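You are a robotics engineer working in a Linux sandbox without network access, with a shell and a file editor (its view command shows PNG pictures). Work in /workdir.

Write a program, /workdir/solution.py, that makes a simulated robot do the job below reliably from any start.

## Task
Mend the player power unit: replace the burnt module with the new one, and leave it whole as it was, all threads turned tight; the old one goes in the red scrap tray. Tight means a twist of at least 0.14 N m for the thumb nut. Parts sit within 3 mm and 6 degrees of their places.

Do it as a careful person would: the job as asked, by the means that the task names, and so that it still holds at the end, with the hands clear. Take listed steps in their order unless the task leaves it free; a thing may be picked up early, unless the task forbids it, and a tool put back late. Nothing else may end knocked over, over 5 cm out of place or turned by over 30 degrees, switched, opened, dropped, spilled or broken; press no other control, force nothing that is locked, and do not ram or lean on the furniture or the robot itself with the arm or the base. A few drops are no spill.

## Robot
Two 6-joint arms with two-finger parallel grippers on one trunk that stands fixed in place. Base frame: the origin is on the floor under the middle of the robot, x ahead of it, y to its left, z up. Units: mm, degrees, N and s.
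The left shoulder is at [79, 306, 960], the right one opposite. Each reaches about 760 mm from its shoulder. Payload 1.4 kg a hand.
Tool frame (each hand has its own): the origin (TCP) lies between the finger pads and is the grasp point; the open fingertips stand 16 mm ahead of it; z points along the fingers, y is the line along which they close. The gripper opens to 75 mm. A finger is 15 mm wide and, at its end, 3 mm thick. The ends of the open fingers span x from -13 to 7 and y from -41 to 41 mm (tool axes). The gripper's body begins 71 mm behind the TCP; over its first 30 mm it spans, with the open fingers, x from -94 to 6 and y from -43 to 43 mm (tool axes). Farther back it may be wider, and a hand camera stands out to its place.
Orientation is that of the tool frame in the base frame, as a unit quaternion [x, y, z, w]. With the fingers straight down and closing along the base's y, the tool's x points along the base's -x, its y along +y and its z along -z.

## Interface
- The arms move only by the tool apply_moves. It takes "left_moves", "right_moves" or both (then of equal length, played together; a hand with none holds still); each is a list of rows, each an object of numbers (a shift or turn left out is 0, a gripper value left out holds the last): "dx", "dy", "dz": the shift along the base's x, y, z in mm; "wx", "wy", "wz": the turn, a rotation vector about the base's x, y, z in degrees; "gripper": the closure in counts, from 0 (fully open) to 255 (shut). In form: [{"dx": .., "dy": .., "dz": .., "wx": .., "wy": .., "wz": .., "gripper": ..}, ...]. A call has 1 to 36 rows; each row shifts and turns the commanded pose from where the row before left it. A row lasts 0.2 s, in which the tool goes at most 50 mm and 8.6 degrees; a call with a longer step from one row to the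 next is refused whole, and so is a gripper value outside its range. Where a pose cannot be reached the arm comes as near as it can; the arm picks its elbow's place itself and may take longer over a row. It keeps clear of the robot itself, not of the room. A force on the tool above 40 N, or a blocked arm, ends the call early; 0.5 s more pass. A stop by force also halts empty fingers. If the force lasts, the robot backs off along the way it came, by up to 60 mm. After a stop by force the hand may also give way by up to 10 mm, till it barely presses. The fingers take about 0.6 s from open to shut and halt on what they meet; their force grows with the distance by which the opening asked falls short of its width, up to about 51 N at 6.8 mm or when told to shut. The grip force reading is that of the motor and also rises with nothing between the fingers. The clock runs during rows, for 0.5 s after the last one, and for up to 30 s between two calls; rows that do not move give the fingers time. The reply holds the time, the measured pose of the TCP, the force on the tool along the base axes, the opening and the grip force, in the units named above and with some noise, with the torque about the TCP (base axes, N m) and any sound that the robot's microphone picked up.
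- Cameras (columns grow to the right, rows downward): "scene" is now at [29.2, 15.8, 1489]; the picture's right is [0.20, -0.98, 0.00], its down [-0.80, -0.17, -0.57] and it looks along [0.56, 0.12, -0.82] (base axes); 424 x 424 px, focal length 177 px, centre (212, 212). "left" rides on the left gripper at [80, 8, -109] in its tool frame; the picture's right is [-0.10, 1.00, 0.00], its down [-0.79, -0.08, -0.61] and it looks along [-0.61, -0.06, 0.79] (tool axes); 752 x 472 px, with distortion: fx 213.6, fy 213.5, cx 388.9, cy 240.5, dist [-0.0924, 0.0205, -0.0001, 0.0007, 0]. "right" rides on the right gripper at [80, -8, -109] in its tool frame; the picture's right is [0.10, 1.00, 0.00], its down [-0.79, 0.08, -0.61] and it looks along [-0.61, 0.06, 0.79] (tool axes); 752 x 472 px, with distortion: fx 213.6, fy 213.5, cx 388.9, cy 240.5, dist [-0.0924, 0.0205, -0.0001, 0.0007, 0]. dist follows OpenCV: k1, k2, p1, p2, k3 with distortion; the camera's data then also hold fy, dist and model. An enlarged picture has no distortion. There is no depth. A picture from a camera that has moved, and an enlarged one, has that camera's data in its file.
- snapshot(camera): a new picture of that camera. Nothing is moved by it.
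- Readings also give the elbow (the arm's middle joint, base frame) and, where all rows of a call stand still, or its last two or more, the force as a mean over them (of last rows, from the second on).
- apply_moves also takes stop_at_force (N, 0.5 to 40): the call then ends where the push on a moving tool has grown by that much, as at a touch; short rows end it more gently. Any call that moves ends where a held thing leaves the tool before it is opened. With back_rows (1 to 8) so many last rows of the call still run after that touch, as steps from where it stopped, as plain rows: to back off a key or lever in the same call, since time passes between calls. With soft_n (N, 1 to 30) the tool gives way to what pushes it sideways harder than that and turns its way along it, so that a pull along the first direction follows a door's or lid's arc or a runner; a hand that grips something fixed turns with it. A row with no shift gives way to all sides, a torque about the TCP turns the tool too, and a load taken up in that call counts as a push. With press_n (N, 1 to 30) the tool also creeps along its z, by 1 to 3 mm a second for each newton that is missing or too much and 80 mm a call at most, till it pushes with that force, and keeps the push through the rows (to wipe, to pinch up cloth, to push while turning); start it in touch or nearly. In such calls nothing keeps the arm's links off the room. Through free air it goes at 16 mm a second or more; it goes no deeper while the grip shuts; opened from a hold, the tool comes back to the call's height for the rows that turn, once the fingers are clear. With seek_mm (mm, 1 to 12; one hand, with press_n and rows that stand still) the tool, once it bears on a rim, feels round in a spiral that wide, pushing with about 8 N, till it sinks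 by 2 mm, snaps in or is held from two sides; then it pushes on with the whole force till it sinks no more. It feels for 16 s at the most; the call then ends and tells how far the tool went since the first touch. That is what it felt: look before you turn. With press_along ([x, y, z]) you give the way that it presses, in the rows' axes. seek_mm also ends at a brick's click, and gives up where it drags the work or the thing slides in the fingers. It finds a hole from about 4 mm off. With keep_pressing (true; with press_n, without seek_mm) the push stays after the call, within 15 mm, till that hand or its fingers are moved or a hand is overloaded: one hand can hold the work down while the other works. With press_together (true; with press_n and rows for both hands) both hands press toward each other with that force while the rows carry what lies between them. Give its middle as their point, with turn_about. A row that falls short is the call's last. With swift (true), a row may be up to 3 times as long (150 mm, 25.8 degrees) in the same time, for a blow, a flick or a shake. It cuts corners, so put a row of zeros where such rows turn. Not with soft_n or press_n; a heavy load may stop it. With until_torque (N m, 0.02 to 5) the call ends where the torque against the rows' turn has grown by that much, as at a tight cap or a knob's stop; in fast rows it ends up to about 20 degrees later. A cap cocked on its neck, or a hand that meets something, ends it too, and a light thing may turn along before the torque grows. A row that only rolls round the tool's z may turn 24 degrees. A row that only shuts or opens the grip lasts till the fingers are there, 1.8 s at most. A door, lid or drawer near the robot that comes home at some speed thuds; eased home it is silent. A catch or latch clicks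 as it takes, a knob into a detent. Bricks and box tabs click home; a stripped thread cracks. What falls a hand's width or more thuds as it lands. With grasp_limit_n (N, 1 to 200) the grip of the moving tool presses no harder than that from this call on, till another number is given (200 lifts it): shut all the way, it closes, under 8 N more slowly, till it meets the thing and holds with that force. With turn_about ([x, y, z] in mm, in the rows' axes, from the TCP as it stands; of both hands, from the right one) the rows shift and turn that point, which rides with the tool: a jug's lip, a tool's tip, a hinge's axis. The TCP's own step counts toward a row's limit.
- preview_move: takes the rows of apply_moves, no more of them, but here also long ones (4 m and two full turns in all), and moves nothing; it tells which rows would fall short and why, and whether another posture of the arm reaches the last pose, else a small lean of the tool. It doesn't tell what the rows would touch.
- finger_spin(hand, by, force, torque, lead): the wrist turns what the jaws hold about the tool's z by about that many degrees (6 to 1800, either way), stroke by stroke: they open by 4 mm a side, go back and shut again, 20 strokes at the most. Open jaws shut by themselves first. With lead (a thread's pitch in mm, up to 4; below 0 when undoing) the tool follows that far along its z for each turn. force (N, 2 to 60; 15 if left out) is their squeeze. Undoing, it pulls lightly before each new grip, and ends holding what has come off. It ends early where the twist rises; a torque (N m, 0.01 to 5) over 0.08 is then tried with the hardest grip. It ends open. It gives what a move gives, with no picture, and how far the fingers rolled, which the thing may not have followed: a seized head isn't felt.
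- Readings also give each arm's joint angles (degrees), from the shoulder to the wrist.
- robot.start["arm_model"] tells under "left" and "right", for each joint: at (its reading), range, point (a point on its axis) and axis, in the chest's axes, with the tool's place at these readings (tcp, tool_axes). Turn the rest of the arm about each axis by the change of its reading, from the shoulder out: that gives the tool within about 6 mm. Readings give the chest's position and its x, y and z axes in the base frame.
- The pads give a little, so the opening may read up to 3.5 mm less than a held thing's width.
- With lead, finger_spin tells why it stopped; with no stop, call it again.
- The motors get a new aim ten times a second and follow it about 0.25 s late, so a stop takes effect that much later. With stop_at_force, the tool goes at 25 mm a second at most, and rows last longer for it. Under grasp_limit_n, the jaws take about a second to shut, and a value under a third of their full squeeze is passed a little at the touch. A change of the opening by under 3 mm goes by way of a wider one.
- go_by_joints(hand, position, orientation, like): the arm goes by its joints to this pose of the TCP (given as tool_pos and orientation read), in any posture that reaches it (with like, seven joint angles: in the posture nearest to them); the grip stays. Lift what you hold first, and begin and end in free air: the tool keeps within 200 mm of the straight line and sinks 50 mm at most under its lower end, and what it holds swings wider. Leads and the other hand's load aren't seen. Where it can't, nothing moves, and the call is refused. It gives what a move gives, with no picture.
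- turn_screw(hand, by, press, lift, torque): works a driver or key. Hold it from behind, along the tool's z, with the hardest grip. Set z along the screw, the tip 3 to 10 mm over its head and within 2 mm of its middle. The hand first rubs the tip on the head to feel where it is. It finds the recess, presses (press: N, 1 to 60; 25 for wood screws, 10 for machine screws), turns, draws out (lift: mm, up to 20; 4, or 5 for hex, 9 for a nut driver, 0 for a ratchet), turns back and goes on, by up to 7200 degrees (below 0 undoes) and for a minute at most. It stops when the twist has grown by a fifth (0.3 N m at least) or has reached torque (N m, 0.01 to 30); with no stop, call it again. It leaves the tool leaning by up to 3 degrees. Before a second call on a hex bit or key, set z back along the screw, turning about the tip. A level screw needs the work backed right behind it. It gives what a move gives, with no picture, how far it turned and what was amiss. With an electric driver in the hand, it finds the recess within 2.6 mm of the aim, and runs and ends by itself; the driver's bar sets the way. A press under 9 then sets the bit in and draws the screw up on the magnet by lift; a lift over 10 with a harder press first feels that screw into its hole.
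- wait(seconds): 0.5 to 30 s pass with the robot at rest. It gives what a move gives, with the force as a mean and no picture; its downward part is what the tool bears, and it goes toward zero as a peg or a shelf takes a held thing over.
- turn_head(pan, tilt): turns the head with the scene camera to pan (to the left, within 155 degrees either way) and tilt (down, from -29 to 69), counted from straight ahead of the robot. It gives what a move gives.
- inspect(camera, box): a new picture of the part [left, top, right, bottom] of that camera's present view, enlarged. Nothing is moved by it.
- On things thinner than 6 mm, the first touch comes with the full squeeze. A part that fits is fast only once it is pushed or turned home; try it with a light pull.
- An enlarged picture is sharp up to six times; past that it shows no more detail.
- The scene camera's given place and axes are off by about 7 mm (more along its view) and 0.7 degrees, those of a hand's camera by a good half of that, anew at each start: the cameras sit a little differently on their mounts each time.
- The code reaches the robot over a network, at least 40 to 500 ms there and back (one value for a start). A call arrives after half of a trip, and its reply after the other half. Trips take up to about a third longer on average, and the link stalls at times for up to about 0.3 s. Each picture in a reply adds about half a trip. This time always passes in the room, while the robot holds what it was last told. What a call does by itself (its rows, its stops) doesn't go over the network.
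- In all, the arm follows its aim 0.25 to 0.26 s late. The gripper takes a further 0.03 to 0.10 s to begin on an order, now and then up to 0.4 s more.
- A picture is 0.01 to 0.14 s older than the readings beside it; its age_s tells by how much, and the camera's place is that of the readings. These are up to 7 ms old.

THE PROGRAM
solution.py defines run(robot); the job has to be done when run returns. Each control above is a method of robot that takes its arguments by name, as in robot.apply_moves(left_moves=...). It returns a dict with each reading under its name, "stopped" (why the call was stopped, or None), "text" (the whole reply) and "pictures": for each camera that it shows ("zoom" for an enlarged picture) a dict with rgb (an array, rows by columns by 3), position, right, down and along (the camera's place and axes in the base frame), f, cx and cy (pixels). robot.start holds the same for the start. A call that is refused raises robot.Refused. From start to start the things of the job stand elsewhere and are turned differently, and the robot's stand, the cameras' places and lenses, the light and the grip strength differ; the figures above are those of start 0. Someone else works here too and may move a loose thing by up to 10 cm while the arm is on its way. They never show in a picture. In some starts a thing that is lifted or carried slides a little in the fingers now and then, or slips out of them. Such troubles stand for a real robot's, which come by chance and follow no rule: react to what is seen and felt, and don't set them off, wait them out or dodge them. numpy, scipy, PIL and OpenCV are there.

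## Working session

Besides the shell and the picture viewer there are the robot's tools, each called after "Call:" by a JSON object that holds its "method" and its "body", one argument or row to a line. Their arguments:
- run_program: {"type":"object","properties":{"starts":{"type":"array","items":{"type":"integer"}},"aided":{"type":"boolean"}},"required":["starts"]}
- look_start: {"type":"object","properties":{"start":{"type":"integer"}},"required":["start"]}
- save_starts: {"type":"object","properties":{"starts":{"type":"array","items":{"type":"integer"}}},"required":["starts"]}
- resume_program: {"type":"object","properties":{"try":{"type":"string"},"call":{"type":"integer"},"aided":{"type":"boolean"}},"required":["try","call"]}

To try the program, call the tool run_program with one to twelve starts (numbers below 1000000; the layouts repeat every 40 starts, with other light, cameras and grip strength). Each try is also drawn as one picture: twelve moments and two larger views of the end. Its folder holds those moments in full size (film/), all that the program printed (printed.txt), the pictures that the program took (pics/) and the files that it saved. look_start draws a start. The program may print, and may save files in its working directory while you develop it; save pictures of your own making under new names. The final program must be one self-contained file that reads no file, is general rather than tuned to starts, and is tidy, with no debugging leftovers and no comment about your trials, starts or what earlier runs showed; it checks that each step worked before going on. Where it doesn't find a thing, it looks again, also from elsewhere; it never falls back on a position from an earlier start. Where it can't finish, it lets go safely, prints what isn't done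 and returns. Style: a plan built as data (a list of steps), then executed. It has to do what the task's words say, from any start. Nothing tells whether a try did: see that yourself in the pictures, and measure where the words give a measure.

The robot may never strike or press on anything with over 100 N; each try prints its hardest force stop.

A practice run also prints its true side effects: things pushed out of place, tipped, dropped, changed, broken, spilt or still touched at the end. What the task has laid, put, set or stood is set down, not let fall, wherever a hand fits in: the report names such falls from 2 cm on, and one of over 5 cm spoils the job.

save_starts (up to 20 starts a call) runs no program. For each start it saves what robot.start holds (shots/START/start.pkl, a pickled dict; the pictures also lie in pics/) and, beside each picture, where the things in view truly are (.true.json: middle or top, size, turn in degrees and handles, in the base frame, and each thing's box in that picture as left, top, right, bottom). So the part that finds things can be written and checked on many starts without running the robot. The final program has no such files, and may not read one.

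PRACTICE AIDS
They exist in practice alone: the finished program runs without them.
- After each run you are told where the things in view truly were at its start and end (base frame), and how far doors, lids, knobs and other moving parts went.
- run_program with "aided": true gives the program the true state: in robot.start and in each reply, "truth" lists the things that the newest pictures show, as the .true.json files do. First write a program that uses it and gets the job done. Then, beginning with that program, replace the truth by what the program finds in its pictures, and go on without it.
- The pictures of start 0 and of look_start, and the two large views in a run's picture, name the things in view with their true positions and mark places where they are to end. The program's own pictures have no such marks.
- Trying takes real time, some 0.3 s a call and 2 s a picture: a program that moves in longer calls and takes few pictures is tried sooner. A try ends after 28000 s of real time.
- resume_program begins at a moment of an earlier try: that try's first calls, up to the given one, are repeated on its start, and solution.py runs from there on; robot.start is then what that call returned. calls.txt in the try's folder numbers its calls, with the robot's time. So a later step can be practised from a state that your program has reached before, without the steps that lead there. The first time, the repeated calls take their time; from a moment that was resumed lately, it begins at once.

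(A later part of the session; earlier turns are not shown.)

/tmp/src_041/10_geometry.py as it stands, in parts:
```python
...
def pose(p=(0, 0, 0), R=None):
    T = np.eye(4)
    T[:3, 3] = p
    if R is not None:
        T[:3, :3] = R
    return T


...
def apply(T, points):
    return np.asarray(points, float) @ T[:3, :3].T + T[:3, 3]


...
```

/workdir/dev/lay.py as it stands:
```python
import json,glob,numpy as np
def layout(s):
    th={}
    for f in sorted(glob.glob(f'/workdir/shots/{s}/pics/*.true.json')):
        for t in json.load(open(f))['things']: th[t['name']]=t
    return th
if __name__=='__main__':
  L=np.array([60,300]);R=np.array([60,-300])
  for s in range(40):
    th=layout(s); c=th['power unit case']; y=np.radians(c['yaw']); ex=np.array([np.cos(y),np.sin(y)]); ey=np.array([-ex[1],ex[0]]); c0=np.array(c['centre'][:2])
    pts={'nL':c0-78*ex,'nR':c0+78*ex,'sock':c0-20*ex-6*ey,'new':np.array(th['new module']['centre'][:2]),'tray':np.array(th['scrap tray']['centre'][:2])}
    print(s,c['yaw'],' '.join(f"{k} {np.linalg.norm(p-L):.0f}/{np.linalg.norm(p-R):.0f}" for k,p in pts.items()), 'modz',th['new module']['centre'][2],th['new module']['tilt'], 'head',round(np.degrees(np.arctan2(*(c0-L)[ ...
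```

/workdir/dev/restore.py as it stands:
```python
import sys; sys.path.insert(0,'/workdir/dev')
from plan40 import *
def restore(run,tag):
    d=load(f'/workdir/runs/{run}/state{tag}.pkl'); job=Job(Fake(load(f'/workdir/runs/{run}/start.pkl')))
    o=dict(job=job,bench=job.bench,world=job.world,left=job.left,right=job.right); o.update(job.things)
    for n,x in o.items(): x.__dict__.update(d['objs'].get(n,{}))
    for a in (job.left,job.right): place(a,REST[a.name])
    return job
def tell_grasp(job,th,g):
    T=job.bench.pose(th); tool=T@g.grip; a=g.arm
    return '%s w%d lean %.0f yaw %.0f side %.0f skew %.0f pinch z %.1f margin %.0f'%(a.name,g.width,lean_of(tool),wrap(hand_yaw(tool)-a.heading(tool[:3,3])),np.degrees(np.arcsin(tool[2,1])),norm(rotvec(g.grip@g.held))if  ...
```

```bash
cd /workdir && for s in 25 34; do echo "### $s"; awk '/===== 12/,/===== 14/' runs/041_start$s/log.txt | grep -E "=====|!!!!!|turn_nut|tighten|off .* see_nut" | cut -c1-170 | head -75; done
```

```text
### 25
===== 12 ('screw_on', 'right nut') 892.1 #470 00:07:22 cpu 297
      off right nut see_nut [-0.21  0.2   5.16] tilt 0.3 [([79.0, -1.0, 64.0], 0, -104.0)]
944.8 #508 l settle<turn_nut U [78.6  0.4 66.5] F [0.6, 0.4, -0.6] op 31.1   
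949.8 #509 l turn_nut<screw_on U [77.8  0.7 66. ] F [2.9, -0.2, -0.2] op 31.1   
950.8 #510 l settle<turn_nut U [78.7 -1.2 65.3] F [0.0, 0.7, 0.0] op 31.1   
956.5 #511 l turn_nut<screw_on U [77.6  0.4 65.3] F [0.8, -0.7, -0.7] op 31.8   
957.5 #512 l settle<turn_nut U [77.8 -0.8 65.1] F [-0.8, -0.8, -0.3] op 31.8   
962.8 #513 l turn_nut<screw_on U [78.1  0.4 65.1] F [1.8, -0.9, -0.6] op 30.9   
963.8 #514 l settle<turn_nut U [76.1 -1.1 63.8] F [1.1, -0.3, 0.0] op 30.9   
964.6 #515 l settle<turn_nut U [77.2 -0.6 64.9] F [-1.6, 0.0, 0.7] op 30.9   
969.9 #516 l turn_nut<screw_on U [79.   0.3 65.3] F [0.8, -0.1, 0.5] op 31.5   
      off right nut see_nut [-0.17  0.16  3.53] tilt 0.2 [([78.0, -1.0, 62.0], 0, -169.0)]
972.2 #519 l settle<turn_nut U [76.9  0.6 64.3] F [0.3, -0.6, 0.4] op 31.5   
977.5 #520 l turn_nut<screw_on U [76.9  0.4 64.4] F [1.4, -1.2, 0.2] op 31.6   
978.5 #521 l settle<turn_nut U [78.2  0.8 64. ] F [-0.2, -1.3, 0.0] op 31.6   
983.7 #522 l turn_nut<screw_on U [79.1 -0.2 64.3] F [1.0, -0.9, -0.8] op 31.6   
984.9 #523 l settle<turn_nut U [76.4 -0.2 62.6] F [-0.6, -0.5, -0.5] op 31.6   
985.7 #524 l settle<turn_nut U [78.   0.2 63.2] F [-0.4, 0.6, -0.3] op 31.6   
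990.9 #525 l turn_nut<screw_on U [78.8 -1.1 63.9] F [0.3, -0.5, 0.2] op 31.2   
992.0 #526 l settle<turn_nut U [77.1  0.4 63.5] F [1.7, -0.8, -0.6] op 31.2   
997.2 #527 l turn_nut<screw_on U [76.5  0.6 63.8] F [0.5, 0.4, -1.0] op 31.7   
      off right nut see_nut [-0.    0.14  1.58] tilt 0.1 [([78.0, 0.0, 60.0], 0, 120.0)]
999.6 #530 l settle<turn_nut U [78.5  1.1 62.7] F [1.1, -0.1, 0.2] op 31.7   
1005.0 #531 l turn_nut<screw_on U [77.1  1.1 62.5] F [1.0, 0.5, 0.8] op 31.0   
1006.0 #532 l settle<turn_nut U [77.6 -1.4 61.3] F [0.3, 0.3, 0.0] op 31.0   
1011.2 #533 l turn_nut<screw_on U [78.9  0.6 61.9] F [1.6, -1.5, -0.6] op 31.6   
1012.2 #534 l settle<turn_nut U [77.8  0.  61. ] F [-0.1, 0.2, -0.6] op 31.6   
1017.5 #535 l turn_nut<screw_on U [77.5 -0.4 62.5] F [0.9, -0.4, -0.5] op 31.7   
1018.5 #536 l settle<turn_nut U [78.9  0.9 60.5] F [0.7, 0.8, 0.2] op 31.7   
1021.1 #537 l turn_nut<screw_on U [91.2  2.4 60.2] F [-1.5, 1.1, 0.8] op 18.7  stopped in row 10 (left hand): the held thing left the tool; the commanded pose is now the 
!!!!! screw_on right nut: the left arm stopped in row 10 (left hand): the held thing left the tool; the commanded pose is now the measured one
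      off right nut see_nut [-0.01  0.18  0.15] tilt 0.1 [([78.0, 1.0, 59.0], 0, -128.0)]
1030.8 #546 l settle<turn_nut U [78.8  0.1 59.7] F [0.3, -0.7, 1.2] op 35.9   
1036.0 #547 l turn_nut<screw_on U [78.6 -0.9 61. ] F [0.6, -1.8, 0.1] op 31.7   
1037.0 #548 l settle<turn_nut U [78.9 -0.4 59.9] F [-0.4, 0.2, 0.4] op 31.7   
1042.3 #549 l turn_nut<screw_on U [79.9  2.3 62.1] F [0.9, -0.8, -0.4] op 31.6   
1045.2 #550 l settle<tighten U [75.1 -1.9 60.2] F [-1.7, 1.4, 0.2] Mz 0.01 op 31.6   
1046.0 #551 l settle<tighten U [78.5 -1.2 60.7] F [1.5, -0.2, 0.4] Mz -0.01 op 31.6   
1046.8 #552 l settle<tighten U [78.3  0.1 61.4] F [-0.4, 0.2, -0.3] Mz -0.03 op 31.6   
1048.1 #553 l grip<tighten U [77.5  0.4 61.1] F [-0.5, 0.0, 0.4] Mz -0.08 op 20.3   
1049.3 #554 l push<tighten U [76.8 -0.1 59.8] F [-2.5, 0.8, 7.3] Mz 0.0 op 20.3 lead -21.2  
1050.3 #555 l tighten<screw_on U [77.6 -0.3 59.6] F [-1.0, -0.4, 8.6] Mz 0.32 op 20.2 lead -21.1  
1051.3 #556 l tighten<screw_on U [77.9 -0.2 59.7] F [0.5, 0.1, 9.8] Mz 0.23 op 19.9 lead -21.1  
1052.3 #557 l tighten<screw_on U [77.9 -0.1 59.5] F [-0.4, -0.6, 8.7] Mz 0.31 op 19.9 lead -21.1  
1053.5 #558 l push<tighten U [78.5 -0.7 60.7] F [-2.4, 1.6, 1.3] Mz 0.05 op 19.9   
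1054.9 #559 l grip<tighten U [78.6 -0.2 60.9] F [0.1, 0.2, 0.4] Mz -0.04 op 32.0 lead -1.3  
      off right nut see_nut [-0.19  0.02  0.08] tilt 0.2 [([79.0, 0.0, 59.0], 0, -140.0)]
===== 13 ('screw_on', 'left nut') 1057.4 #562 00:12:19 cpu 315
      off left nut see_nut [-0.06  0.13  4.76] tilt 0.2 [([78.0, 0.0, 59.0], 0, -140.0)]
1100.2 #595 l settle<turn_nut U [-78.3  -0.2  67.3] F [-0.4, 0.9, -0.1] op 31.2   
1105.4 #596 l turn_nut<screw_on U [-78.    2.2  65.4] F [1.1, 0.4, -0.6] op 32.0   
1106.5 #597 l settle<turn_nut U [-76.8  -0.3  65. ] F [0.9, 0.2, -0.6] op 32.0   
1111.9 #598 l turn_nut<screw_on U [-78.7  -2.3  64.7] F [0.2, -1.0, 0.9] op 31.5   
1112.9 #599 l settle<turn_nut U [-77.1  -1.8  65.1] F [-0.2, -0.2, -0.3] op 31.5   
1113.7 #600 l settle<turn_nut U [-77.7  -0.8  64.7] F [-0.4, 0.4, -0.2] op 31.5   
1119.0 #601 l turn_nut<screw_on U [-78.2   2.3  64.9] F [1.3, 0.4, -0.5] op 31.9   
1120.0 #602 l settle<turn_nut U [-79.4  -0.5  64.3] F [0.1, -0.3, -0.5] op 31.9   
1120.8 #603 l settle<turn_nut U [-79.2  -1.2  63.3] F [-0.4, -0.4, 1.0] op 31.9   
1121.6 #604 l settle<turn_nut U [-78.6  -0.2  64.1] F [-0.3, 0.3, -0.4] op 31.9   
1127.0 #605 l turn_nut<screw_on U [-77.   -0.1  64.6] F [0.6, -0.3, -0.7] op 31.2   
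      off left nut see_nut [-0.06  0.12  2.83] tilt 0.1 [([78.0, 0.0, 59.0], 0, -140.0)]
1129.2 #608 l settle<turn_nut U [-76.9  -0.5  63.3] F [0.1, -0.2, 0.1] op 31.2   
1134.5 #609 l turn_nut<screw_on U [-79.2   0.5  62.5] F [1.3, -0.5, -0.7] op 31.8   
1135.5 #610 l settle<turn_nut U [-76.8  -0.9  62.4] F [-0.5, 0.2, -0.1] op 31.8   
1140.8 #611 l turn_nut<screw_on U [-78.1   1.3  64. ] F [-1.1, 0.3, 0.0] op 31.2   
1142.0 #612 l settle<turn_nut U [-78.1   0.2  63. ] F [0.0, 0.9, 1.0] op 31.2   
1147.3 #613 l turn_nut<screw_on U [-78.7  -0.1  62.8] F [0.8, -0.2, -0.3] op 31.9   
1148.3 #614 l settle<turn_nut U [-77.6  -0.6  62.1] F [-0.1, 0.5, -0.4] op 31.9   
1153.4 #615 l turn_nut<screw_on U [-76.3   1.9  62.4] F [2.4, 0.1, -0.4] op 31.1   
      off left nut see_nut [-0.15  0.17  1.32] tilt 0.1 [([78.0, 0.0, 59.0], 0, -140.0)]
1155.7 #618 l settle<turn_nut U [-78.3  -1.3  62.9] F [1.7, 0.3, -0.2] op 31.1   
1160.9 #619 l turn_nut<screw_on U [-78.9   0.2  63. ] F [1.6, 0.6, -0.3] op 31.8   
1162.1 #620 l settle<turn_nut U [-78.   -1.7  61.6] F [1.0, 0.1, 0.3] op 31.8   
1162.9 #621 l settle<turn_nut U [-77.9  -1.7  61.4] F [-0.5, -0.3, 0.0] op 31.8   
1163.7 #622 l settle<turn_nut U [-77.7   0.6  62.5] F [-0.2, -0.3, -0.1] op 31.8   
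### 34
===== 12 ('screw_on', 'right nut') 868.7 #463 00:06:12 cpu 247
      off right nut see_nut [-0.16  0.14  4.99] tilt 0.3 [([78.0, 0.0, 64.0], 0, 34.0)]
924.5 #503 l settle<turn_nut U [80.1  1.  69. ] F [1.1, -0.2, -0.3] op 31.6   
925.4 #504 l settle<turn_nut U [78.  -0.1 67.6] F [0.9, 0.6, 0.1] op 31.6   
930.6 #505 l turn_nut<screw_on U [79.1 -0.5 63.7] F [2.4, 0.0, 0.5] op 31.5   
931.7 #506 l settle<turn_nut U [77.3 -0.8 63.8] F [0.4, -0.2, -0.3] op 31.5   
937.0 #507 l turn_nut<screw_on U [78.2  1.6 65.7] F [2.5, -1.5, 0.9] op 30.9   
938.0 #508 l settle<turn_nut U [77.7 -0.9 65.5] F [1.3, -0.2, -0.3] op 30.9   
943.4 #509 l turn_nut<screw_on U [78.1 -0.3 65.6] F [2.4, 0.0, 0.1] op 31.5   
944.5 #510 l settle<turn_nut U [78.2  0.6 66.4] F [-1.4, 0.5, -0.2] op 31.5   
949.8 #511 l turn_nut<screw_on U [78.   0.9 63.5] F [1.9, -0.3, 0.3] op 31.2   
      off right nut see_nut [-0.17  0.08  3.21] tilt 0.2 [([79.0, 1.0, 62.0], 0, -38.0)]
952.3 #514 l settle<turn_nut U [77.7 -2.8 63.5] F [-0.2, -0.3, 0.3] op 31.2   
953.2 #515 l settle<turn_nut U [77.3 -0.2 64.5] F [1.4, -1.1, -0.6] op 31.2   
958.7 #516 l turn_nut<screw_on U [77.2  0.  64.8] F [1.7, -1.4, -0.5] op 31.7   
959.7 #517 l settle<turn_nut U [77.   1.1 66.1] F [1.0, -1.0, -0.8] op 31.7   
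960.6 #518 l settle<turn_nut U [78.2 -0.3 64.8] F [0.1, -0.2, 0.2] op 31.7   
965.9 #519 l turn_nut<screw_on U [79.4  0.9 63.3] F [-0.8, 0.6, 0.4] op 31.2   
967.0 #520 l settle<turn_nut U [77.1 -1.  62.4] F [0.4, -0.8, -1.4] op 31.2   
972.1 #521 l turn_nut<screw_on U [77.9 -0.1 62.3] F [2.0, -0.8, -0.7] op 31.9   
973.2 #522 l settle<turn_nut U [76.7 -0.1 61.6] F [-0.1, 0.0, -0.6] op 31.9   
978.5 #523 l turn_nut<screw_on U [78.6 -0.2 64.7] F [2.2, -0.9, -0.4] op 31.1   
      off right nut see_nut [-0.08  0.06  1.12] tilt 0.2 [([78.0, 0.0, 60.0], 0, -108.0)]
980.8 #526 l settle<turn_nut U [77.7 -0.1 64.7] F [0.9, 0.5, -0.6] op 31.1   
981.7 #527 l settle<turn_nut U [76.7 -0.2 63.1] F [-2.3, 0.8, 0.7] op 31.1   
987.0 #528 l turn_nut<screw_on U [79.4  0.9 60. ] F [-0.5, 0.5, -0.1] op 31.8   
988.1 #529 l settle<turn_nut U [76.9 -1.2 60.7] F [1.6, 0.0, -0.6] op 31.8   
988.9 #530 l settle<turn_nut U [78.1 -1.9 60.6] F [-0.4, 0.8, 0.8] op 31.8   
989.8 #531 l settle<turn_nut U [77.6 -0.5 61.9] F [-1.2, 0.9, -1.2] op 31.8   
995.1 #532 l turn_nut<screw_on U [77.7  2.9 62.7] F [2.6, -0.2, -0.4] op 31.1   
996.3 #533 l settle<turn_nut U [77.6 -2.6 59.9] F [-1.4, 0.1, -0.2] op 31.1   
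997.3 #534 l settle<turn_nut U [77.   4.  64.7] F [1.8, -0.9, 0.1] op 31.1   
998.1 #535 l settle<turn_nut U [78.5  0.  60.7] F [0.6, -0.4, 0.1] op 31.1   
1003.5 #536 l turn_nut<screw_on U [78.2 -0.5 60.5] F [2.5, -0.5, 0.6] op 31.8   
1004.5 #537 l settle<turn_nut U [78.  -1.4 61.4] F [0.3, 0.0, -0.5] op 31.8   
1010.0 #538 l turn_nut<screw_on U [78.7  0.9 61.7] F [2.3, -1.8, 1.0] op 31.7   
      off right nut see_nut [-0.27  0.06  0.07] tilt 0.3 [([78.0, 0.0, 59.0], 0, 6.0)]
1012.5 #541 l settle<turn_nut U [78.6 -0.4 60. ] F [0.7, 0.7, -0.2] op 31.7   
1018.0 #542 l turn_nut<screw_on U [77.6 -0.6 59.9] F [1.7, -1.0, 0.2] op 31.6   
1019.0 #543 l settle<turn_nut U [77.2 -1.4 60. ] F [-0.8, -0.1, -1.0] op 31.6   
1019.9 #544 l settle<turn_nut U [78.9 -0.9 59.7] F [-1.3, -0.1, -0.4] op 31.6   
1022.6 #545 l turn_nut<screw_on U [87.1  6.1 62.7] F [-1.9, 0.6, 0.5] op 18.7  stopped in row 9 (left hand): the held thing left the tool; the commanded pose is now the m
!!!!! screw_on right nut: the left arm stopped in row 9 (left hand): the held thing left the tool; the commanded pose is now the measured one
      off right nut see_nut [-0.31 -0.03  0.07] tilt 0.2 [([79.0, 1.0, 59.0], 0, -2.0)]
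1036.7 #558 l settle<turn_nut U [79.5 -2.7 57.3] F [0.8, -0.4, -0.3] op 35.5   
1037.7 #559 l settle<turn_nut U [77.5 -2.6 58.6] F [-0.5, -0.6, -0.3] op 35.5   
1038.6 #560 l settle<turn_nut U [79.   0.2 62. ] F [-1.0, 0.6, 0.2] op 35.5   
1043.9 #561 l turn_nut<screw_on U [79.7  1.  59.8] F [2.1, -0.4, -0.3] op 31.3   
1045.0 #562 l settle<turn_nut U [77.9 -1.6 59.8] F [0.1, 0.5, 0.5] op 31.3   
1045.8 #563 l settle<turn_nut U [78.7  1.2 63.8] F [-2.0, 0.1, -0.1] op 31.3   
1046.7 #564 l settle<turn_nut U [77.6  1.8 62.5] F [-0.1, -0.1, 0.4] op 31.3   
1047.6 #565 l settle<turn_nut U [79.2 -1.8 59.3] F [1.9, -1.0, -0.2] op 31.3   
1050.3 #566 l turn_nut<screw_on U [86.2  3.3 59.5] F [-2.3, 0.9, -0.4] op 19.1  stopped in row 10 (left hand): the held thing left the tool; the commanded pose is now the
!!!!! screw_on right nut: the left arm stopped in row 10 (left hand): the held thing left the tool; the commanded pose is now the measured one
      off right nut see_nut [-0.16  0.02  0.13] tilt 0.0 [([78.0, 0.0, 59.0], 0, -5.0)]
1061.5 #575 l settle<turn_nut U [78.6  1.1 60.3] F [0.1, 0.1, -0.5] op 35.7   
1066.8 #576 l turn_nut<screw_on U [78.9 -1.7 60.9] F [1.8, -0.3, -0.6] op 31.1   
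1067.8 #577 l settle<turn_nut U [76.8 -3.1 57.5] F [0.8, 0.1, 0.0] op 31.1   
1068.8 #578 l settle<turn_nut U [79.4  0.7 63.9] F [2.5, 0.1, 0.0] op 31.1   
1069.7 #579 l settle<turn_nut U [76.9  0.7 61.4] F [-1.5, -0.1, 0.3] op 31.1   
1075.0 #580 l turn_nut<screw_on U [78.6  1.8 62.6] F [2.7, -0.2, -0.4] op 31.6   
1077.7 #581 l settle<tighten U [76.9  0.6 63.7] F [-2.8, 0.7, -0.9] Mz 0.0 op 31.6   
1078.8 #582 l settle<tighten U [77.1  1.  60.9] F [2.1, -0.8, 0.5] Mz -0.02 op 31.6   
1079.7 #583 l settle<tighten U [78.3 -0.2 59.7] F [0.3, -0.1, -0.9] Mz 0.0 op 31.6   
1080.7 #584 l grip<tighten U [77.8 -1.2 59.5] F [0.5, -0.6, 0.6] Mz 0.05 op 20.2   
1082.1 #585 l push<tighten U [77.5 -1.3 57.9] F [0.3, 0.4, 10.8] Mz 0.03 op 20.2 lead -31.1  
1083.2 #586 l tighten<screw_on U [77.4 -1.4 57.8] F [-0.7, 1.5, 9.3] Mz 0.37 op 20.2 lead -31.1  
1084.2 #587 l tighten<screw_on U [76.  -1.6 57.6] F [0.1, 0.2, 10.8] Mz 0.33 op 20.2 lead -31.1  
1085.5 #588 l push<tighten U [76.2 -1.1 59.4] F [1.6, 0.6, -0.4] Mz -0.01 op 20.2   
1086.6 #589 l grip<tighten U [77.2 -1.7 57.3] F [0.1, -0.2, -0.8] Mz 0.03 op 31.4 lead -1.8  
      off right nut see_nut [-0.24 -0.11  0.07] tilt 0.1 [([78.0, -1.0, 59.0], 0, -13.0)]
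===== 13 ('screw_on', 'left nut') 1089.4 #592 00:12:48 cpu 268
      off left nut see_nut [-0.06 -0.11  4.58] tilt 0.2 [([78.0, -1.0, 59.0], 0, -13.0)]
1140.5 #632 l settle<turn_nut U [-79.6  -1.6  68.2] F [-2.8, -1.2, -0.5] op 31.6   
1141.4 #633 l settle<turn_nut U [-77.9   1.2  66.2] F [-0.7, 1.1, 1.9] op 31.6   
```

```bash
cd /workdir && cat src/35_search.py && sed -n 1,100p src/10_geometry.py
```

```text
# ---------------------------------------------------------------- finding things on the bench

class BenchMap:
    """A picture laid out on the bench's plane; rows run along x and columns along y."""

    CORNER, EXTENT = np.array([200.0, -560.0]), np.array([600, 1320])

    def __init__(self, view, camera, height, pixel=1.5):
        self.eye, self.height, self.pixel = camera[:3, 3], height, pixel
        self.points = self.point(np.moveaxis(np.indices((self.EXTENT / pixel).astype(int)), 0, -1))
        seen = apply(inv(camera), self.points)
        pixels = view.project(seen)
        self.shown = view.inside(pixels, 1) & (seen[..., 2] > 1)
        self.picture = view.sample(pixels)

    def point(self, cells):
        xy = self.CORNER + self.pixel * np.asarray(cells)
        return np.concatenate([xy, np.full(xy.shape[:-1] + (1,), self.height)], -1)

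    def cells(self, points):
        """Where points of the room show on the map."""
        rays = points - self.eye
        return (self.eye[:2] + rays[:, :2] * (self.height - self.eye[2]) / rays[:, 2:] - self.CORNER) / self.pixel

    def raised(self, point, height):
        """Where the line of sight to a point of the map is that high over the bench."""
        return point + (self.eye - point) * height / (self.eye[2] - self.height)

    def likeness(self, paint):
        """From 0 to 1, how much each cell looks like this paint."""
        red, green, blue = np.moveaxis(np.log(self.picture), -1, 0)
        measures = (red - green, paint.red, 0.04), (blue - green, paint.blue, 0.04), (green, np.log(paint.light), 0.2)
        misses = sum(((value - np.clip(value, *limits)) / width) ** 2 for value, limits, width in measures)
        return cv2.morphologyEx(np.float32(np.exp(-misses) * self.shown), cv2.MORPH_CLOSE, np.ones((3, 3)))

    def stencil(self, shape, T):
        """Weights that count the cells under the shape for it and those round it against it, and their first cell."""
        polygons = [self.cells(apply(T, solid.corners)) for solid in shape.solids]
        cells = np.concatenate(polygons)
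        corner = np.floor(cells.min(0)).astype(int) - 4
        inside = np.zeros(np.ceil(cells.max(0)).astype(int) + 5 - corner, np.float32)
        for polygon in polygons:
            cv2.fillConvexPoly(inside, cv2.convexHull(np.int32(16 * (polygon - corner)[:, ::-1])), 1, shift=4)
        ring = cv2.dilate(inside, np.ones((7, 7))) - cv2.dilate(inside, np.ones((3, 3)))
        return inside / inside.sum() - 0.6 * ring / ring.sum(), corner

    def match(self, likeness, shape, T, reach=0):
        """How well the shape covers a patch of its paint when it is moved by up to reach cells, and that move in mm."""
        weights, corner = self.stencil(shape, T)
        size = np.add(weights.shape, 2 * reach)
        window = cv2.getRectSubPix(likeness, tuple(size[::-1]), tuple((corner - reach + (size - 1) / 2)[::-1]))
        _, best, _, at = cv2.minMaxLoc(cv2.matchTemplate(window, weights, cv2.TM_CCORR))
        return best, self.pixel * (np.array(at[::-1]) - reach)

    def front_edge(self, behind, y0, y1):
        """x of the longest straight step in brightness that runs along the bench ahead of the robot."""
        columns = slice(*((np.array([y0, y1]) - self.CORNER[1]) / self.pixel).astype(int))
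        level = np.log(cv2.GaussianBlur(self.picture.mean(2), (0, 0), 1.5))[:, columns]
        steps = np.abs(level[4:] - level[:-4]) * (self.shown[4:] & self.shown[:-4])[:, columns]
        profile = np.percentile(ndimage.maximum_filter1d(steps, 5, axis=0), 30, axis=1)
        x = self.CORNER[0] + self.pixel * (np.arange(len(profile)) + 2)
        profile[x > behind] = 0
        return x[profile >= 0.6 * profile.max()].max()

    def paper_corner(self, edge, right_of):
        """The near left corner of a big pale thing that stands behind the edge, if there is one."""
        points, level = self.points, self.picture.min(2)
        strip = self.shown & (points[..., 0] > edge) & (points[..., 0] < edge + 200)
        pale = strip & (points[..., 1] < right_of) & (level > 1.5 * np.percentile(level[strip], 25))
        pale &= level > 0.75 * self.picture.max(2)
        labels, _ = ndimage.label(ndimage.binary_opening(pale, np.ones((9, 9))))
        areas = np.bincount(labels.ravel(), minlength=2)[1:] * self.pixel ** 2
        if areas.max() < 6000:
            return None
        x, y, _ = points[labels == areas.argmax() + 1].T
        return np.percentile(x, 0.5), np.percentile(y, 99.5)


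def resting_turns(thing):
    """For each face on which it can lie, the turns that a search starts from."""
    yaws = np.linspace(0, 180, int(norm(thing.size[:2]) * np.pi / 9), endpoint=False)
    return [[rot(z=yaw) @ face for yaw in (yaws[:1] if thing.round and abs(face[2, 2]) > 0.5 else yaws)]
            for face in thing.faces]


def lowest(thing, T):
    return apply(T, thing.corners)[:, 2].min()


def levelled(thing, T, within=12):
    """The pose in which it lies flat on a face, or None if it leans."""
    axis = np.abs(T[2, :3]).argmax()
    turn = np.degrees(np.cross(T[:3, axis] * np.sign(T[2, axis]), UP))
    return turned(T, rot(*turn), apply(T, thing.middle)) if norm(turn) < within else None


def lying_at(thing, x, y, z, R):
    """The pose with this turn whose middle is over x, y and whose lowest corner is at z."""
    middle = R @ thing.middle
    return pose((x - middle[0], y - middle[1], z - lowest(thing, pose(R=R))), R)


def patches(bench_map, likeness, thing, rise):
    """Poses at which the thing would cover a patch of its paint, the best first; the map is gone through tile by tile."""
    reach, found = int(max(thing.size.max() / 2, 24) / bench_map.pixel), []
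    mass = cv2.boxFilter(likeness, -1, (int(thing.size.max() / bench_map.pixel),) * 2, normalize=False)
    worth = ndimage.maximum_filter(mass, 2 * reach) * bench_map.pixel ** 2 > 0.3 * np.sort(thing.size)[1:].prod()
    for cell in reach + 2 * reach * np.argwhere(worth[reach::2 * reach, reach::2 * reach]):
        x, y, _ = bench_map.raised(bench_map.point(cell), rise + thing.middle[2])
        for turns in resting_turns(thing):
            poses = [lying_at(thing, x, y, bench_map.height + rise, R) for R in turns]
            found.append(max(((*bench_map.match(likeness, thing.shape, T, reach), T) for T in poses), key=lambda m: m[0]))
    found.sort(key=lambda entry: -entry[0])
    scale = 1 - (rise + thing.middle[2]) / (bench_map.eye[2] - bench_map.height)
    return [shifted(T, *(scale * move)) for match, move, T in found if match > 0.2]


def recognise(view, camera, thing, guesses, blockers, worth):
    """Fits of the thing at the most promising of these poses, on whichever face and at whatever slant, the best first."""
    back, thin = inv(camera), max(1, len(thing.shape.edges) // 250)
    tumbles = len(thing.faces) > 1
    tilt = 14 if tumbles else 2

    def fit(guess, **options):
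        turn = np.kron(np.eye(2), guess[:3, :3].T)
        spread = turn @ np.diag(np.square([8, 8, 10, tilt, tilt, 12])) @ turn.T
        return fit_shape(view, thing.shape, back @ guess, spread, blockers, **options)

    def best(poses, count):
        rough = [(fit(T, reaches=(4, 2), thin=thin), T) for T in poses]
        rough.sort(key=lambda pair: -pair[0].even * pair[0].count / (pair[0].count + 30))
        return [fit(T, start=first.pose) for first, T in rough[:count]]

    def variants(T):
        if not tumbles:
            return [T @ flat(shift, 0, 0, 180) for shift in {thing.shape.period, -thing.shape.period}]
        core = np.concatenate([solid.corners for solid in thing.shape.solids]).mean(0)
        turns = [rot(z=yaw) @ rot(x=roll) for yaw in (0, 180) for roll in range(0, 360, 45)]
        return [T @ turned(np.eye(4), R, core) for R in turns + [rot(y=25), rot(y=-25), rot(z=90)]]

    def distinct(fits):
        """The best at each place; a face that explains more of the picture goes before a bare outline."""
        kept = []
        for one in sorted(fits, key=lambda one: -worth(one) - 0.2 * np.log(one.count + 1)):
            if all(norm(np.cross(one.pose[:3, 3], other.pose[:3, 3])) > 25 * norm(one.pose[:3, 3]) for other in kept):
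                kept.append(one)
        return sorted(kept, key=worth, reverse=True)
    fits = distinct(best(guesses, 14))[:4]
    return distinct(fits + [other for first in fits for other in best(variants(camera @ first.pose), 5)])
from collections import deque, namedtuple
from functools import lru_cache
from itertools import chain, cycle, islice, product

import cv2
import numpy as np
from scipy import ndimage
from scipy.spatial import ConvexHull, distance
from scipy.spatial.transform import Rotation


class Setback(Exception):
    """A step did not work; the message says what was seen or felt."""


# ---------------------------------------------------------------- geometry

def rot(x=0.0, y=0.0, z=0.0):
    """Rotation matrix of a rotation vector in degrees."""
    return cv2.Rodrigues(np.radians([x, y, z]))[0]


def rotvec(R):
    return np.degrees(Rotation.from_matrix(R[:3, :3]).as_rotvec())


def pose(p=(0, 0, 0), R=None):
    T = np.eye(4)
    T[:3, 3] = p
    if R is not None:
        T[:3, :3] = R
    return T


def flat(x, y, z, yaw=0.0):
    return pose((x, y, z), rot(z=yaw))


def inv(T):
    return pose(-T[:3, :3].T @ T[:3, 3], T[:3, :3].T)


def apply(T, points):
    return np.asarray(points, float) @ T[:3, :3].T + T[:3, 3]


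def twist(T):
    """Shift and rotation vector of a small motion."""
    return np.r_[T[:3, 3], rotvec(T)]


def untwist(v):
    return pose(v[:3], rot(*v[3:]))


def shifted(T, dx=0.0, dy=0.0, dz=0.0):
    return pose((dx, dy, dz)) @ T


def turned(T, R, pivot):
    return pose(pivot, R) @ pose(-np.asarray(pivot)) @ T


def apart(A, B):
    """Distance and angle between two poses."""
    return norm(A[:3, 3] - B[:3, 3]), norm(rotvec(inv(A) @ B))


def blend(A, B, share):
    turn = rot(*(share * rotvec(B[:3, :3] @ A[:3, :3].T)))
    return pose(A[:3, 3] + share * (B[:3, 3] - A[:3, 3]), turn @ A[:3, :3])


def yaw_of(T):
    return np.degrees(np.arctan2(T[1, 0], T[0, 0]))


def tilt_of(T):
    return np.degrees(np.arccos(np.clip(T[2, 2], -1, 1)))


def wrap(angle):
    return (angle + 180) % 360 - 180


def norm(v):
    return float(np.linalg.norm(v))


def downward(x, y, z, yaw=0.0, lean=0.0):
    """Tool pose with the fingers down, the camera behind and the tips leaning ahead by lean."""
    return pose((x, y, z), rot(z=yaw) @ rot(y=180 - lean))


JOINT_STIFFNESS = np.array([80.0, 80.0, 80.0, 10.0, 10.0, 10.0])       # N m per radian


class Linkage:
    """Closed-form kinematics of one arm.
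```

```bash
cd /workdir && cat dev/plan40.py | head -70; grep -E "=====|!!!!!|DROPPED" runs/041_start11/log.txt | cut -c1-190 | tail -32
```

```text
"""offline check of the planner on the true layouts"""
from core import *
from lay import layout
import sys
class Fake:
    Refused=Exception
    def __init__(s,st): s.start=st
def setup(s):
    st=load(f'/workdir/shots/{s}/start.pkl'); job=Job(Fake(st)); b=job.bench; tr=layout(s); c=tr['power unit case']
    job.world.state[World.UNIT]=*c['centre'][:2],c['yaw']; b.unit_found=True
    p=np.array(tr['parts pad']['centre'][:2] if 'parts pad' in tr else (665,-55)); p0=np.array([round((p[0]-15)/50)*50+15,round((p[1]+5)/50)*50-5])
    b.edge=p0[0]-225; b.leaflet=flat(p0[0]-183,p0[1]-108,0)
    for n,k in (('tray','scrap tray'),('pad','parts pad'),('new module','new module')):
        if k in tr:
            t=tr[k]; th=job.things[n]; R=rot(z=t["yaw"]+float(os.environ.get("YAW",0))*(n=="new module"))@rot(x=float(os.environ.get("ROLL",t["tilt"])) if n=="new module" and "ROLL" in os.environ else t["tilt"] if t['tilt']>45 else 0,y=t['tilt'] if t['tilt']<45 else 0); b.put(th,'bench',pose(np.array(t['centre'])-R@th.middle,R))
    for a in (job.left,job.right): place(a,REST[a.name])
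    return job
def place(a,T):
    r=a.link.readings=dict(a.link.readings); r[a.name+'_tool_pos']=T[:3,3]; r[a.name+'_orientation']=Rotation.from_matrix(T[:3,:3]).as_quat()
def setunit(job,T): job.world.state[World.UNIT]=*T[:2,3],yaw_of(T)
if __name__=='__main__':
  for s in map(int,sys.argv[1:] or range(40)):
    job=setup(s); P=job.planner; L=job.left; t0=time.time(); U0=job.world.unit(); out=[]
    try:
        way=P.working_place(); U=way[-1]; setunit(job,U);  x,y=U[:2,3]
        near = {k:(x+v[0],y+v[1]) for k,v in ASIDE.items()}
        for n in NUTS+('cover','clamp','heat sink'):
            t=job.things[n]; t.on='left'; t.place=inv(t.grip_pose(lean=25 if n in('clamp','heat sink') else None)); t.width=t.grip.width
            tool=P.parking(L,t,L,near.get(n,(x+25,y+150)))
            if tool is None: out.append('NONE'); t.on=None; continue
            job.bench.put(t,'bench',tool@t.place); pass
        t=job.things['burnt module']; t.on='left'; t.place=inv(t.grip_pose(lean=25)); t.width=20; tool=P.tray_spot(L,t)
        def vp(th):
            b=job.bench; T=b.pose(th); top=np.r_[apply(T,th.middle)[:2],apply(T,th.corners)[:,2].max()]; on=th.on; th.on=None; r=[]
            for a in (L,job.right):
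                V=P.viewpoint(a,top,th.size.max()/2); r.append('-' if V is None else '%d/%d/%d/%d'%(norm(V[:2,3]-top[:2]),V[2,3]-top[2],lean_of(V),wrap(hand_yaw(V)-a.heading(top))))
            th.on=on; return r
        if os.environ.get('VP'): out=[vp(job.things['tray'])]
        out.append('tray '+('NONE' if tool is None else '%.0f'%lean_of(tool))); t.on=None
        m=job.things['new module']; m.seen_by='left'
        if os.environ.get('VP'): out.append(vp(m)); raise Setback('')
        job.stand_back=lambda a:place(a,REST[a.name])
        def pick(th,g):
            T=job.bench.pose(th)@g.grip; out.append('| %s pick w%d l%.0f y%.0f side%.0f sk%.0f z%.0f'%(g.arm.name[0],g.width,lean_of(T),wrap(hand_yaw(T)-g.arm.heading(T[:3,3])),np.degrees(np.arcsin(T[2,1])),apart(g.grip,inv(g.held))[1],(T@inv(PINCH))[2,3]-750)); P.route(g.arm,shifted(T,dz=32),g.width+14); place(g.arm,shifted(T,dz=16)); th.on,th.place,th.width=g.arm.name,g.held,g.width
        def lay(a,th,tool):
            if tool is None: raise Setback('no spot')
            P.route(a,shifted(tool,dz=18),th.width); T=tool@th.place; ax=np.abs(T[2,:3]).argmax(); v=T[:3,ax]*np.sign(T[2,ax]); c=np.cross(v,UP)
            T=turned(T,rot(*(np.degrees(np.arcsin(norm(c)))*c/(norm(c)+1e-9))),apply(T,th.middle)); T=shifted(T,dz=750-lowest(th,T))
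            job.bench.put(th,'bench',T); place(a,shifted(tool,dz=36)); out.append('put %s l%.0f'%(T[:2,3].round(0).astype(int),lean_of(tool)))
        job.pick,job.lay_down=pick,lay; job.in_hand=lambda a,t:True; job.fetch(m,L)
    except Setback as e: out.append(str(e))
    print(s,int(job.bench.edge),*out,'%.1fs'%(time.time()-t0))
===== 2 ('unscrew', 'left nut')  65.5 #28 23:40:19 cpu 27
===== 3 ('unscrew', 'right nut') 200.7 #87 23:44:27 cpu 44
   DROPPED right nut [([77.0, 0.0, 64.0], 0, -155.0)]
!!!!! unscrew right nut: the left arm DROP TEST row 2 of 20
!!!!! unscrew right nut: the right nut lies on its seat
!!!!! unscrew right nut: the left arm stopped in row 8 (left hand): the held thing left the tool; the commanded pose is now the measured one
===== 4 ('take_off', 'cover') 432.3 #189 23:51:05 cpu 88
===== 5 ('take_off', 'clamp') 473.7 #207 23:52:18 cpu 99
   DROPPED clamp [([-20.0, 1.0, 42.0], 39)]
!!!!! take_off clamp: the left arm DROP TEST row 2 of 21
===== 6 ('take_off', 'heat sink') 629.9 #263 23:56:55 cpu 163
===== 7 ('scrap', 'burnt module') 697.3 #293 23:59:13 cpu 186
   DROPPED burnt module [([291.0, 7.0, 7.0], 0)]
!!!!! scrap burnt module: the left arm DROP TEST row 14 of 19
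===== 8 ('fit', 'new module') 825.3 #348 00:03:01 cpu 228
   DROPPED new module [([308.0, -21.0, 7.0], 0)]
!!!!! fit new module: the right arm DROP TEST row 5 of 12
===== 9 ('fit', 'heat sink') 962.5 #411 00:06:56 cpu 270
===== 10 ('fit', 'clamp') 1013.4 #441 00:08:31 cpu 285
   DROPPED clamp [([-135.0, -20.0, 5.0], 90)]
!!!!! fit clamp: the left arm DROP TEST row 11 of 21
!!!!! fit clamp: the fingers closed to 56.8 mm on the clamp, which is 64 wide
!!!!! fit clamp: the fingers closed to 56.9 mm on the clamp, which is 64 wide
!!!!! fit clamp: the left arm stopped in row 2 (left hand): the force on the tool passed its limit at 40 N (the readings are from after the stop); the commanded pose is now the measured one
!!!!! fit clamp: the fingers closed to 57.0 mm on the clamp, which is 64 wide
!!!!! fit clamp: the left arm stopped in row 1 (left hand): the force on the tool passed its limit at 42 N (the readings are from after the stop); the commanded pose is now the measured one
!!!!! fit clamp: the fingers closed to 57.0 mm on the clamp, which is 64 wide
!!!!! fit clamp: the fingers closed to 57.1 mm on the clamp, which is 64 wide
!!!!! fit clamp: the fingers closed to 57.1 mm on the clamp, which is 64 wide
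!!!!! fit clamp: the fingers closed to 57.0 mm on the clamp, which is 64 wide
!!!!! fit clamp: the clamp does not come into a good grip
!!!!! fit clamp: the clamp does not come into a good grip
```

```bash
cd /workdir/dev && cat > /tmp/t1.py <<'E'
import sys; sys.path.insert(0,'/workdir/dev')
from restore import *
job=restore('041_start11','_fail'); th=job.things['clamp']; b=job.bench; P=job.planner
print(th.on, None if th.on is None else b.pose(th).round(2), job.world.state[33])
print({n:(t.on, None if t.on is None else apply(b.pose(t),t.middle).round(0).tolist()) for n,t in job.things.items()})
E
python3 /tmp/t1.py; awk '/===== 10/,0' ../runs/041_start11/log.txt | grep -E "clamp l|clamp r|!!!!!|grip<shut_on|sink<|off clamp" | cut -c1-150 | tail -42
```

```text
bench [[  0.02  -0.01   1.   310.92]
 [  1.     0.    -0.02 297.49]
 [ -0.     1.     0.01 754.62]
 [  0.     0.     0.     1.  ]] 749.0264069208991
{'left nut': ('bench', [463.0, 366.0, 756.0]), 'right nut': ('bench', [464.0, 424.0, 756.0]), 'case': ('unit', [435.0, 224.0, 780.0]), 'cover': ('bench', [445.0, 548.0, 776.0]), 'clamp': ('bench', [320.0, 297.0, 755.0]), 'heat sink': ('unit', [429.0, 245.0, 781.0]), 'burnt module': ('bench', [386.0, -171.0, 760.0]), 'new module': ('unit', [429.0, 245.0, 770.0]), 'tray': ('bench', [386.0, -170.0, 759.0]), 'pad': ('bench', [511.0, -151.0, 757.0])}
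1795.3 #673 v228_clamp l sc 0.97 n 92 d [-0.  0.  0.] [-0.  -0.1 -0.1] 0.2s
1798.7 #675 l sink<set_down U [ -69.1 -117.3   10.5] F [0.3, 0.2, 4.1] op 61.9   
1800.2 #676 l sink<set_down U [ -68.7 -117.1   10.1] F [-0.7, 0.5, 9.4] op 61.9   
1804.8 #680 v229_clamp l sc 1.00 n 111 d [ 0.6  2.2 -0.8] [-0.6  0.1  0.1] 0.7s
!!!!! fit clamp: the clamp does not come into a good grip
1814.2 #684 v230_clamp l sc 1.00 n 111 d [-0.2 -0.2 -0.6] [-0.3 -0.2 -0.1] 0.7s
1817.9 #687 v231_clamp l sc 1.00 n 111 d [ 0.1 -0.   0.1] [-0.4  0.5  0.5] 0.9s
1822.6 #689 l grip<shut_on U [ -68.4 -116.9   10.3] F [0.0, -0.6, 1.8] op 62.0   
1823.9 #691 v232_clamp l sc 0.99 n 93 d [ 0.1 -0.9  0.5] [-1.2 -0.1 -0.1] 0.2s
1823.9 #692 v233_clamp l sc 0.98 n 92 d [ 0.  -0.1  0.2] [-0.1 -0.1 -0.1] 0.2s
1846.5 #694 v234_clamp l sc 0.98 n 93 d [-0.1 -0.  -0.2] [ 0.1 -0.1 -0.1] 0.1s
1849.8 #696 l sink<set_down U [ -69.4 -118.4   10.1] F [0.0, 0.2, 4.0] op 62.0   
1851.3 #697 l sink<set_down U [ -68.6 -118.3    9.5] F [-0.6, 0.5, 10.3] op 62.0   
1856.0 #701 v235_clamp l sc 1.00 n 111 d [ 0.4  0.9 -0.1] [-0.5  0.1  0.1] 0.8s
1864.0 #704 v236_clamp l sc 1.00 n 111 d [-0.2  0.2 -0.3] [-0.3  0.   0.1] 1.0s
1867.2 #706 v237_clamp l sc 1.00 n 111 d [-1.  -0.1 -0.1] [-0.4  0.1  0.4] 0.8s
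1874.2 #710 l grip<shut_on U [ -69.  -117.9   10.7] F [-0.5, -0.7, -0.2] op 62.0   
1875.5 #712 v238_clamp l sc 0.99 n 94 d [ 0.4 -0.9  0.2] [-0.4  0.4  0. ] 0.1s
1875.5 #713 v239_clamp l sc 0.99 n 94 d [-0.3 -0.2  0.1] [-0.1 -0.5 -0.4] 0.2s
1894.3 #715 v240_clamp l sc 0.97 n 94 d [0.3 0.4 0.4] [-0.1  0.1  0.2] 0.1s
1897.8 #717 l sink<set_down U [ -68.1 -116.7   10.5] F [-0.9, 0.7, 3.1] op 62.0   
1899.0 #718 l sink<set_down U [ -68.6 -116.7    9.7] F [-0.5, -0.4, 9.6] op 62.0   
1903.3 #722 v241_clamp l sc 1.00 n 111 d [-0.2  0.6 -0.4] [-0.5 -0.1  0.1] 0.7s
1911.5 #725 v242_clamp l sc 1.00 n 111 d [-0.5 -0.3  0. ] [-0.2 -0.1 -0.1] 0.7s
1914.2 #727 v243_clamp l sc 1.00 n 111 d [ 0.2 -0.2 -0.3] [-0.4  0.4  0.3] 0.8s
1918.8 #729 l grip<shut_on U [ -68.5 -117.2   10.5] F [-0.7, 0.4, 0.2] op 62.1   
1920.1 #731 v244_clamp l sc 0.99 n 94 d [ 0.  -0.8 -0.1] [-0.3 -0.2 -0.1] 0.2s
1920.1 #732 v245_clamp l sc 0.98 n 94 d [-0.1 -0.1  0.1] [-0.  -0.1 -0.1] 0.2s
1937.1 #734 v246_clamp l sc 0.98 n 94 d [-0.  -0.   0.1] [-0.1 -0.2  0. ] 0.2s
1940.7 #736 l sink<set_down U [ -67.5 -116.9   10.4] F [-0.7, 1.3, 4.8] op 62.1   
1942.2 #737 l sink<set_down U [ -68.8 -116.8    9.4] F [-2.0, 0.8, 11.5] op 62.1   
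1946.8 #741 v247_clamp l sc 1.00 n 111 d [-0.1  1.3  0.1] [-1.  -0.1  0. ] 0.7s
1954.6 #744 v248_clamp l sc 1.00 n 111 d [ 0.2 -0.1 -0. ] [-0.2  0.2  0.3] 0.7s
1957.3 #746 v249_clamp l sc 0.98 n 111 d [-1.2 -0.4 -0.3] [-0.5  0.   0.3] 0.7s
1961.6 #748 l grip<shut_on U [ -68.4 -117.4    9.6] F [1.6, -0.7, 2.4] op 62.1   
1962.9 #750 v250_clamp l sc 0.99 n 92 d [-0.  -0.6  0.7] [-0.6 -0.1 -0.3] 0.2s
1962.9 #751 v251_clamp l sc 0.97 n 92 d [ 0.  -0.1  0.2] [-0.1 -0.1 -0.1] 0.1s
1979.2 #753 v252_clamp l sc 0.97 n 92 d [-0.1  0.3 -0.1] [-0.1 -0.2 -0.2] 0.1s
1982.8 #755 l sink<set_down U [ -67.9 -118.2    9.5] F [-1.0, -0.2, 2.4] op 62.1   
1984.2 #756 l sink<set_down U [ -68.2 -118.     8.6] F [-1.2, 0.2, 10.0] op 62.1   
1988.7 #760 v253_clamp l sc 1.00 n 111 d [ 0.6  0.7 -0.1] [-0.5  0.  -0. ] 0.8s
!!!!! fit clamp: the clamp does not come into a good grip
```

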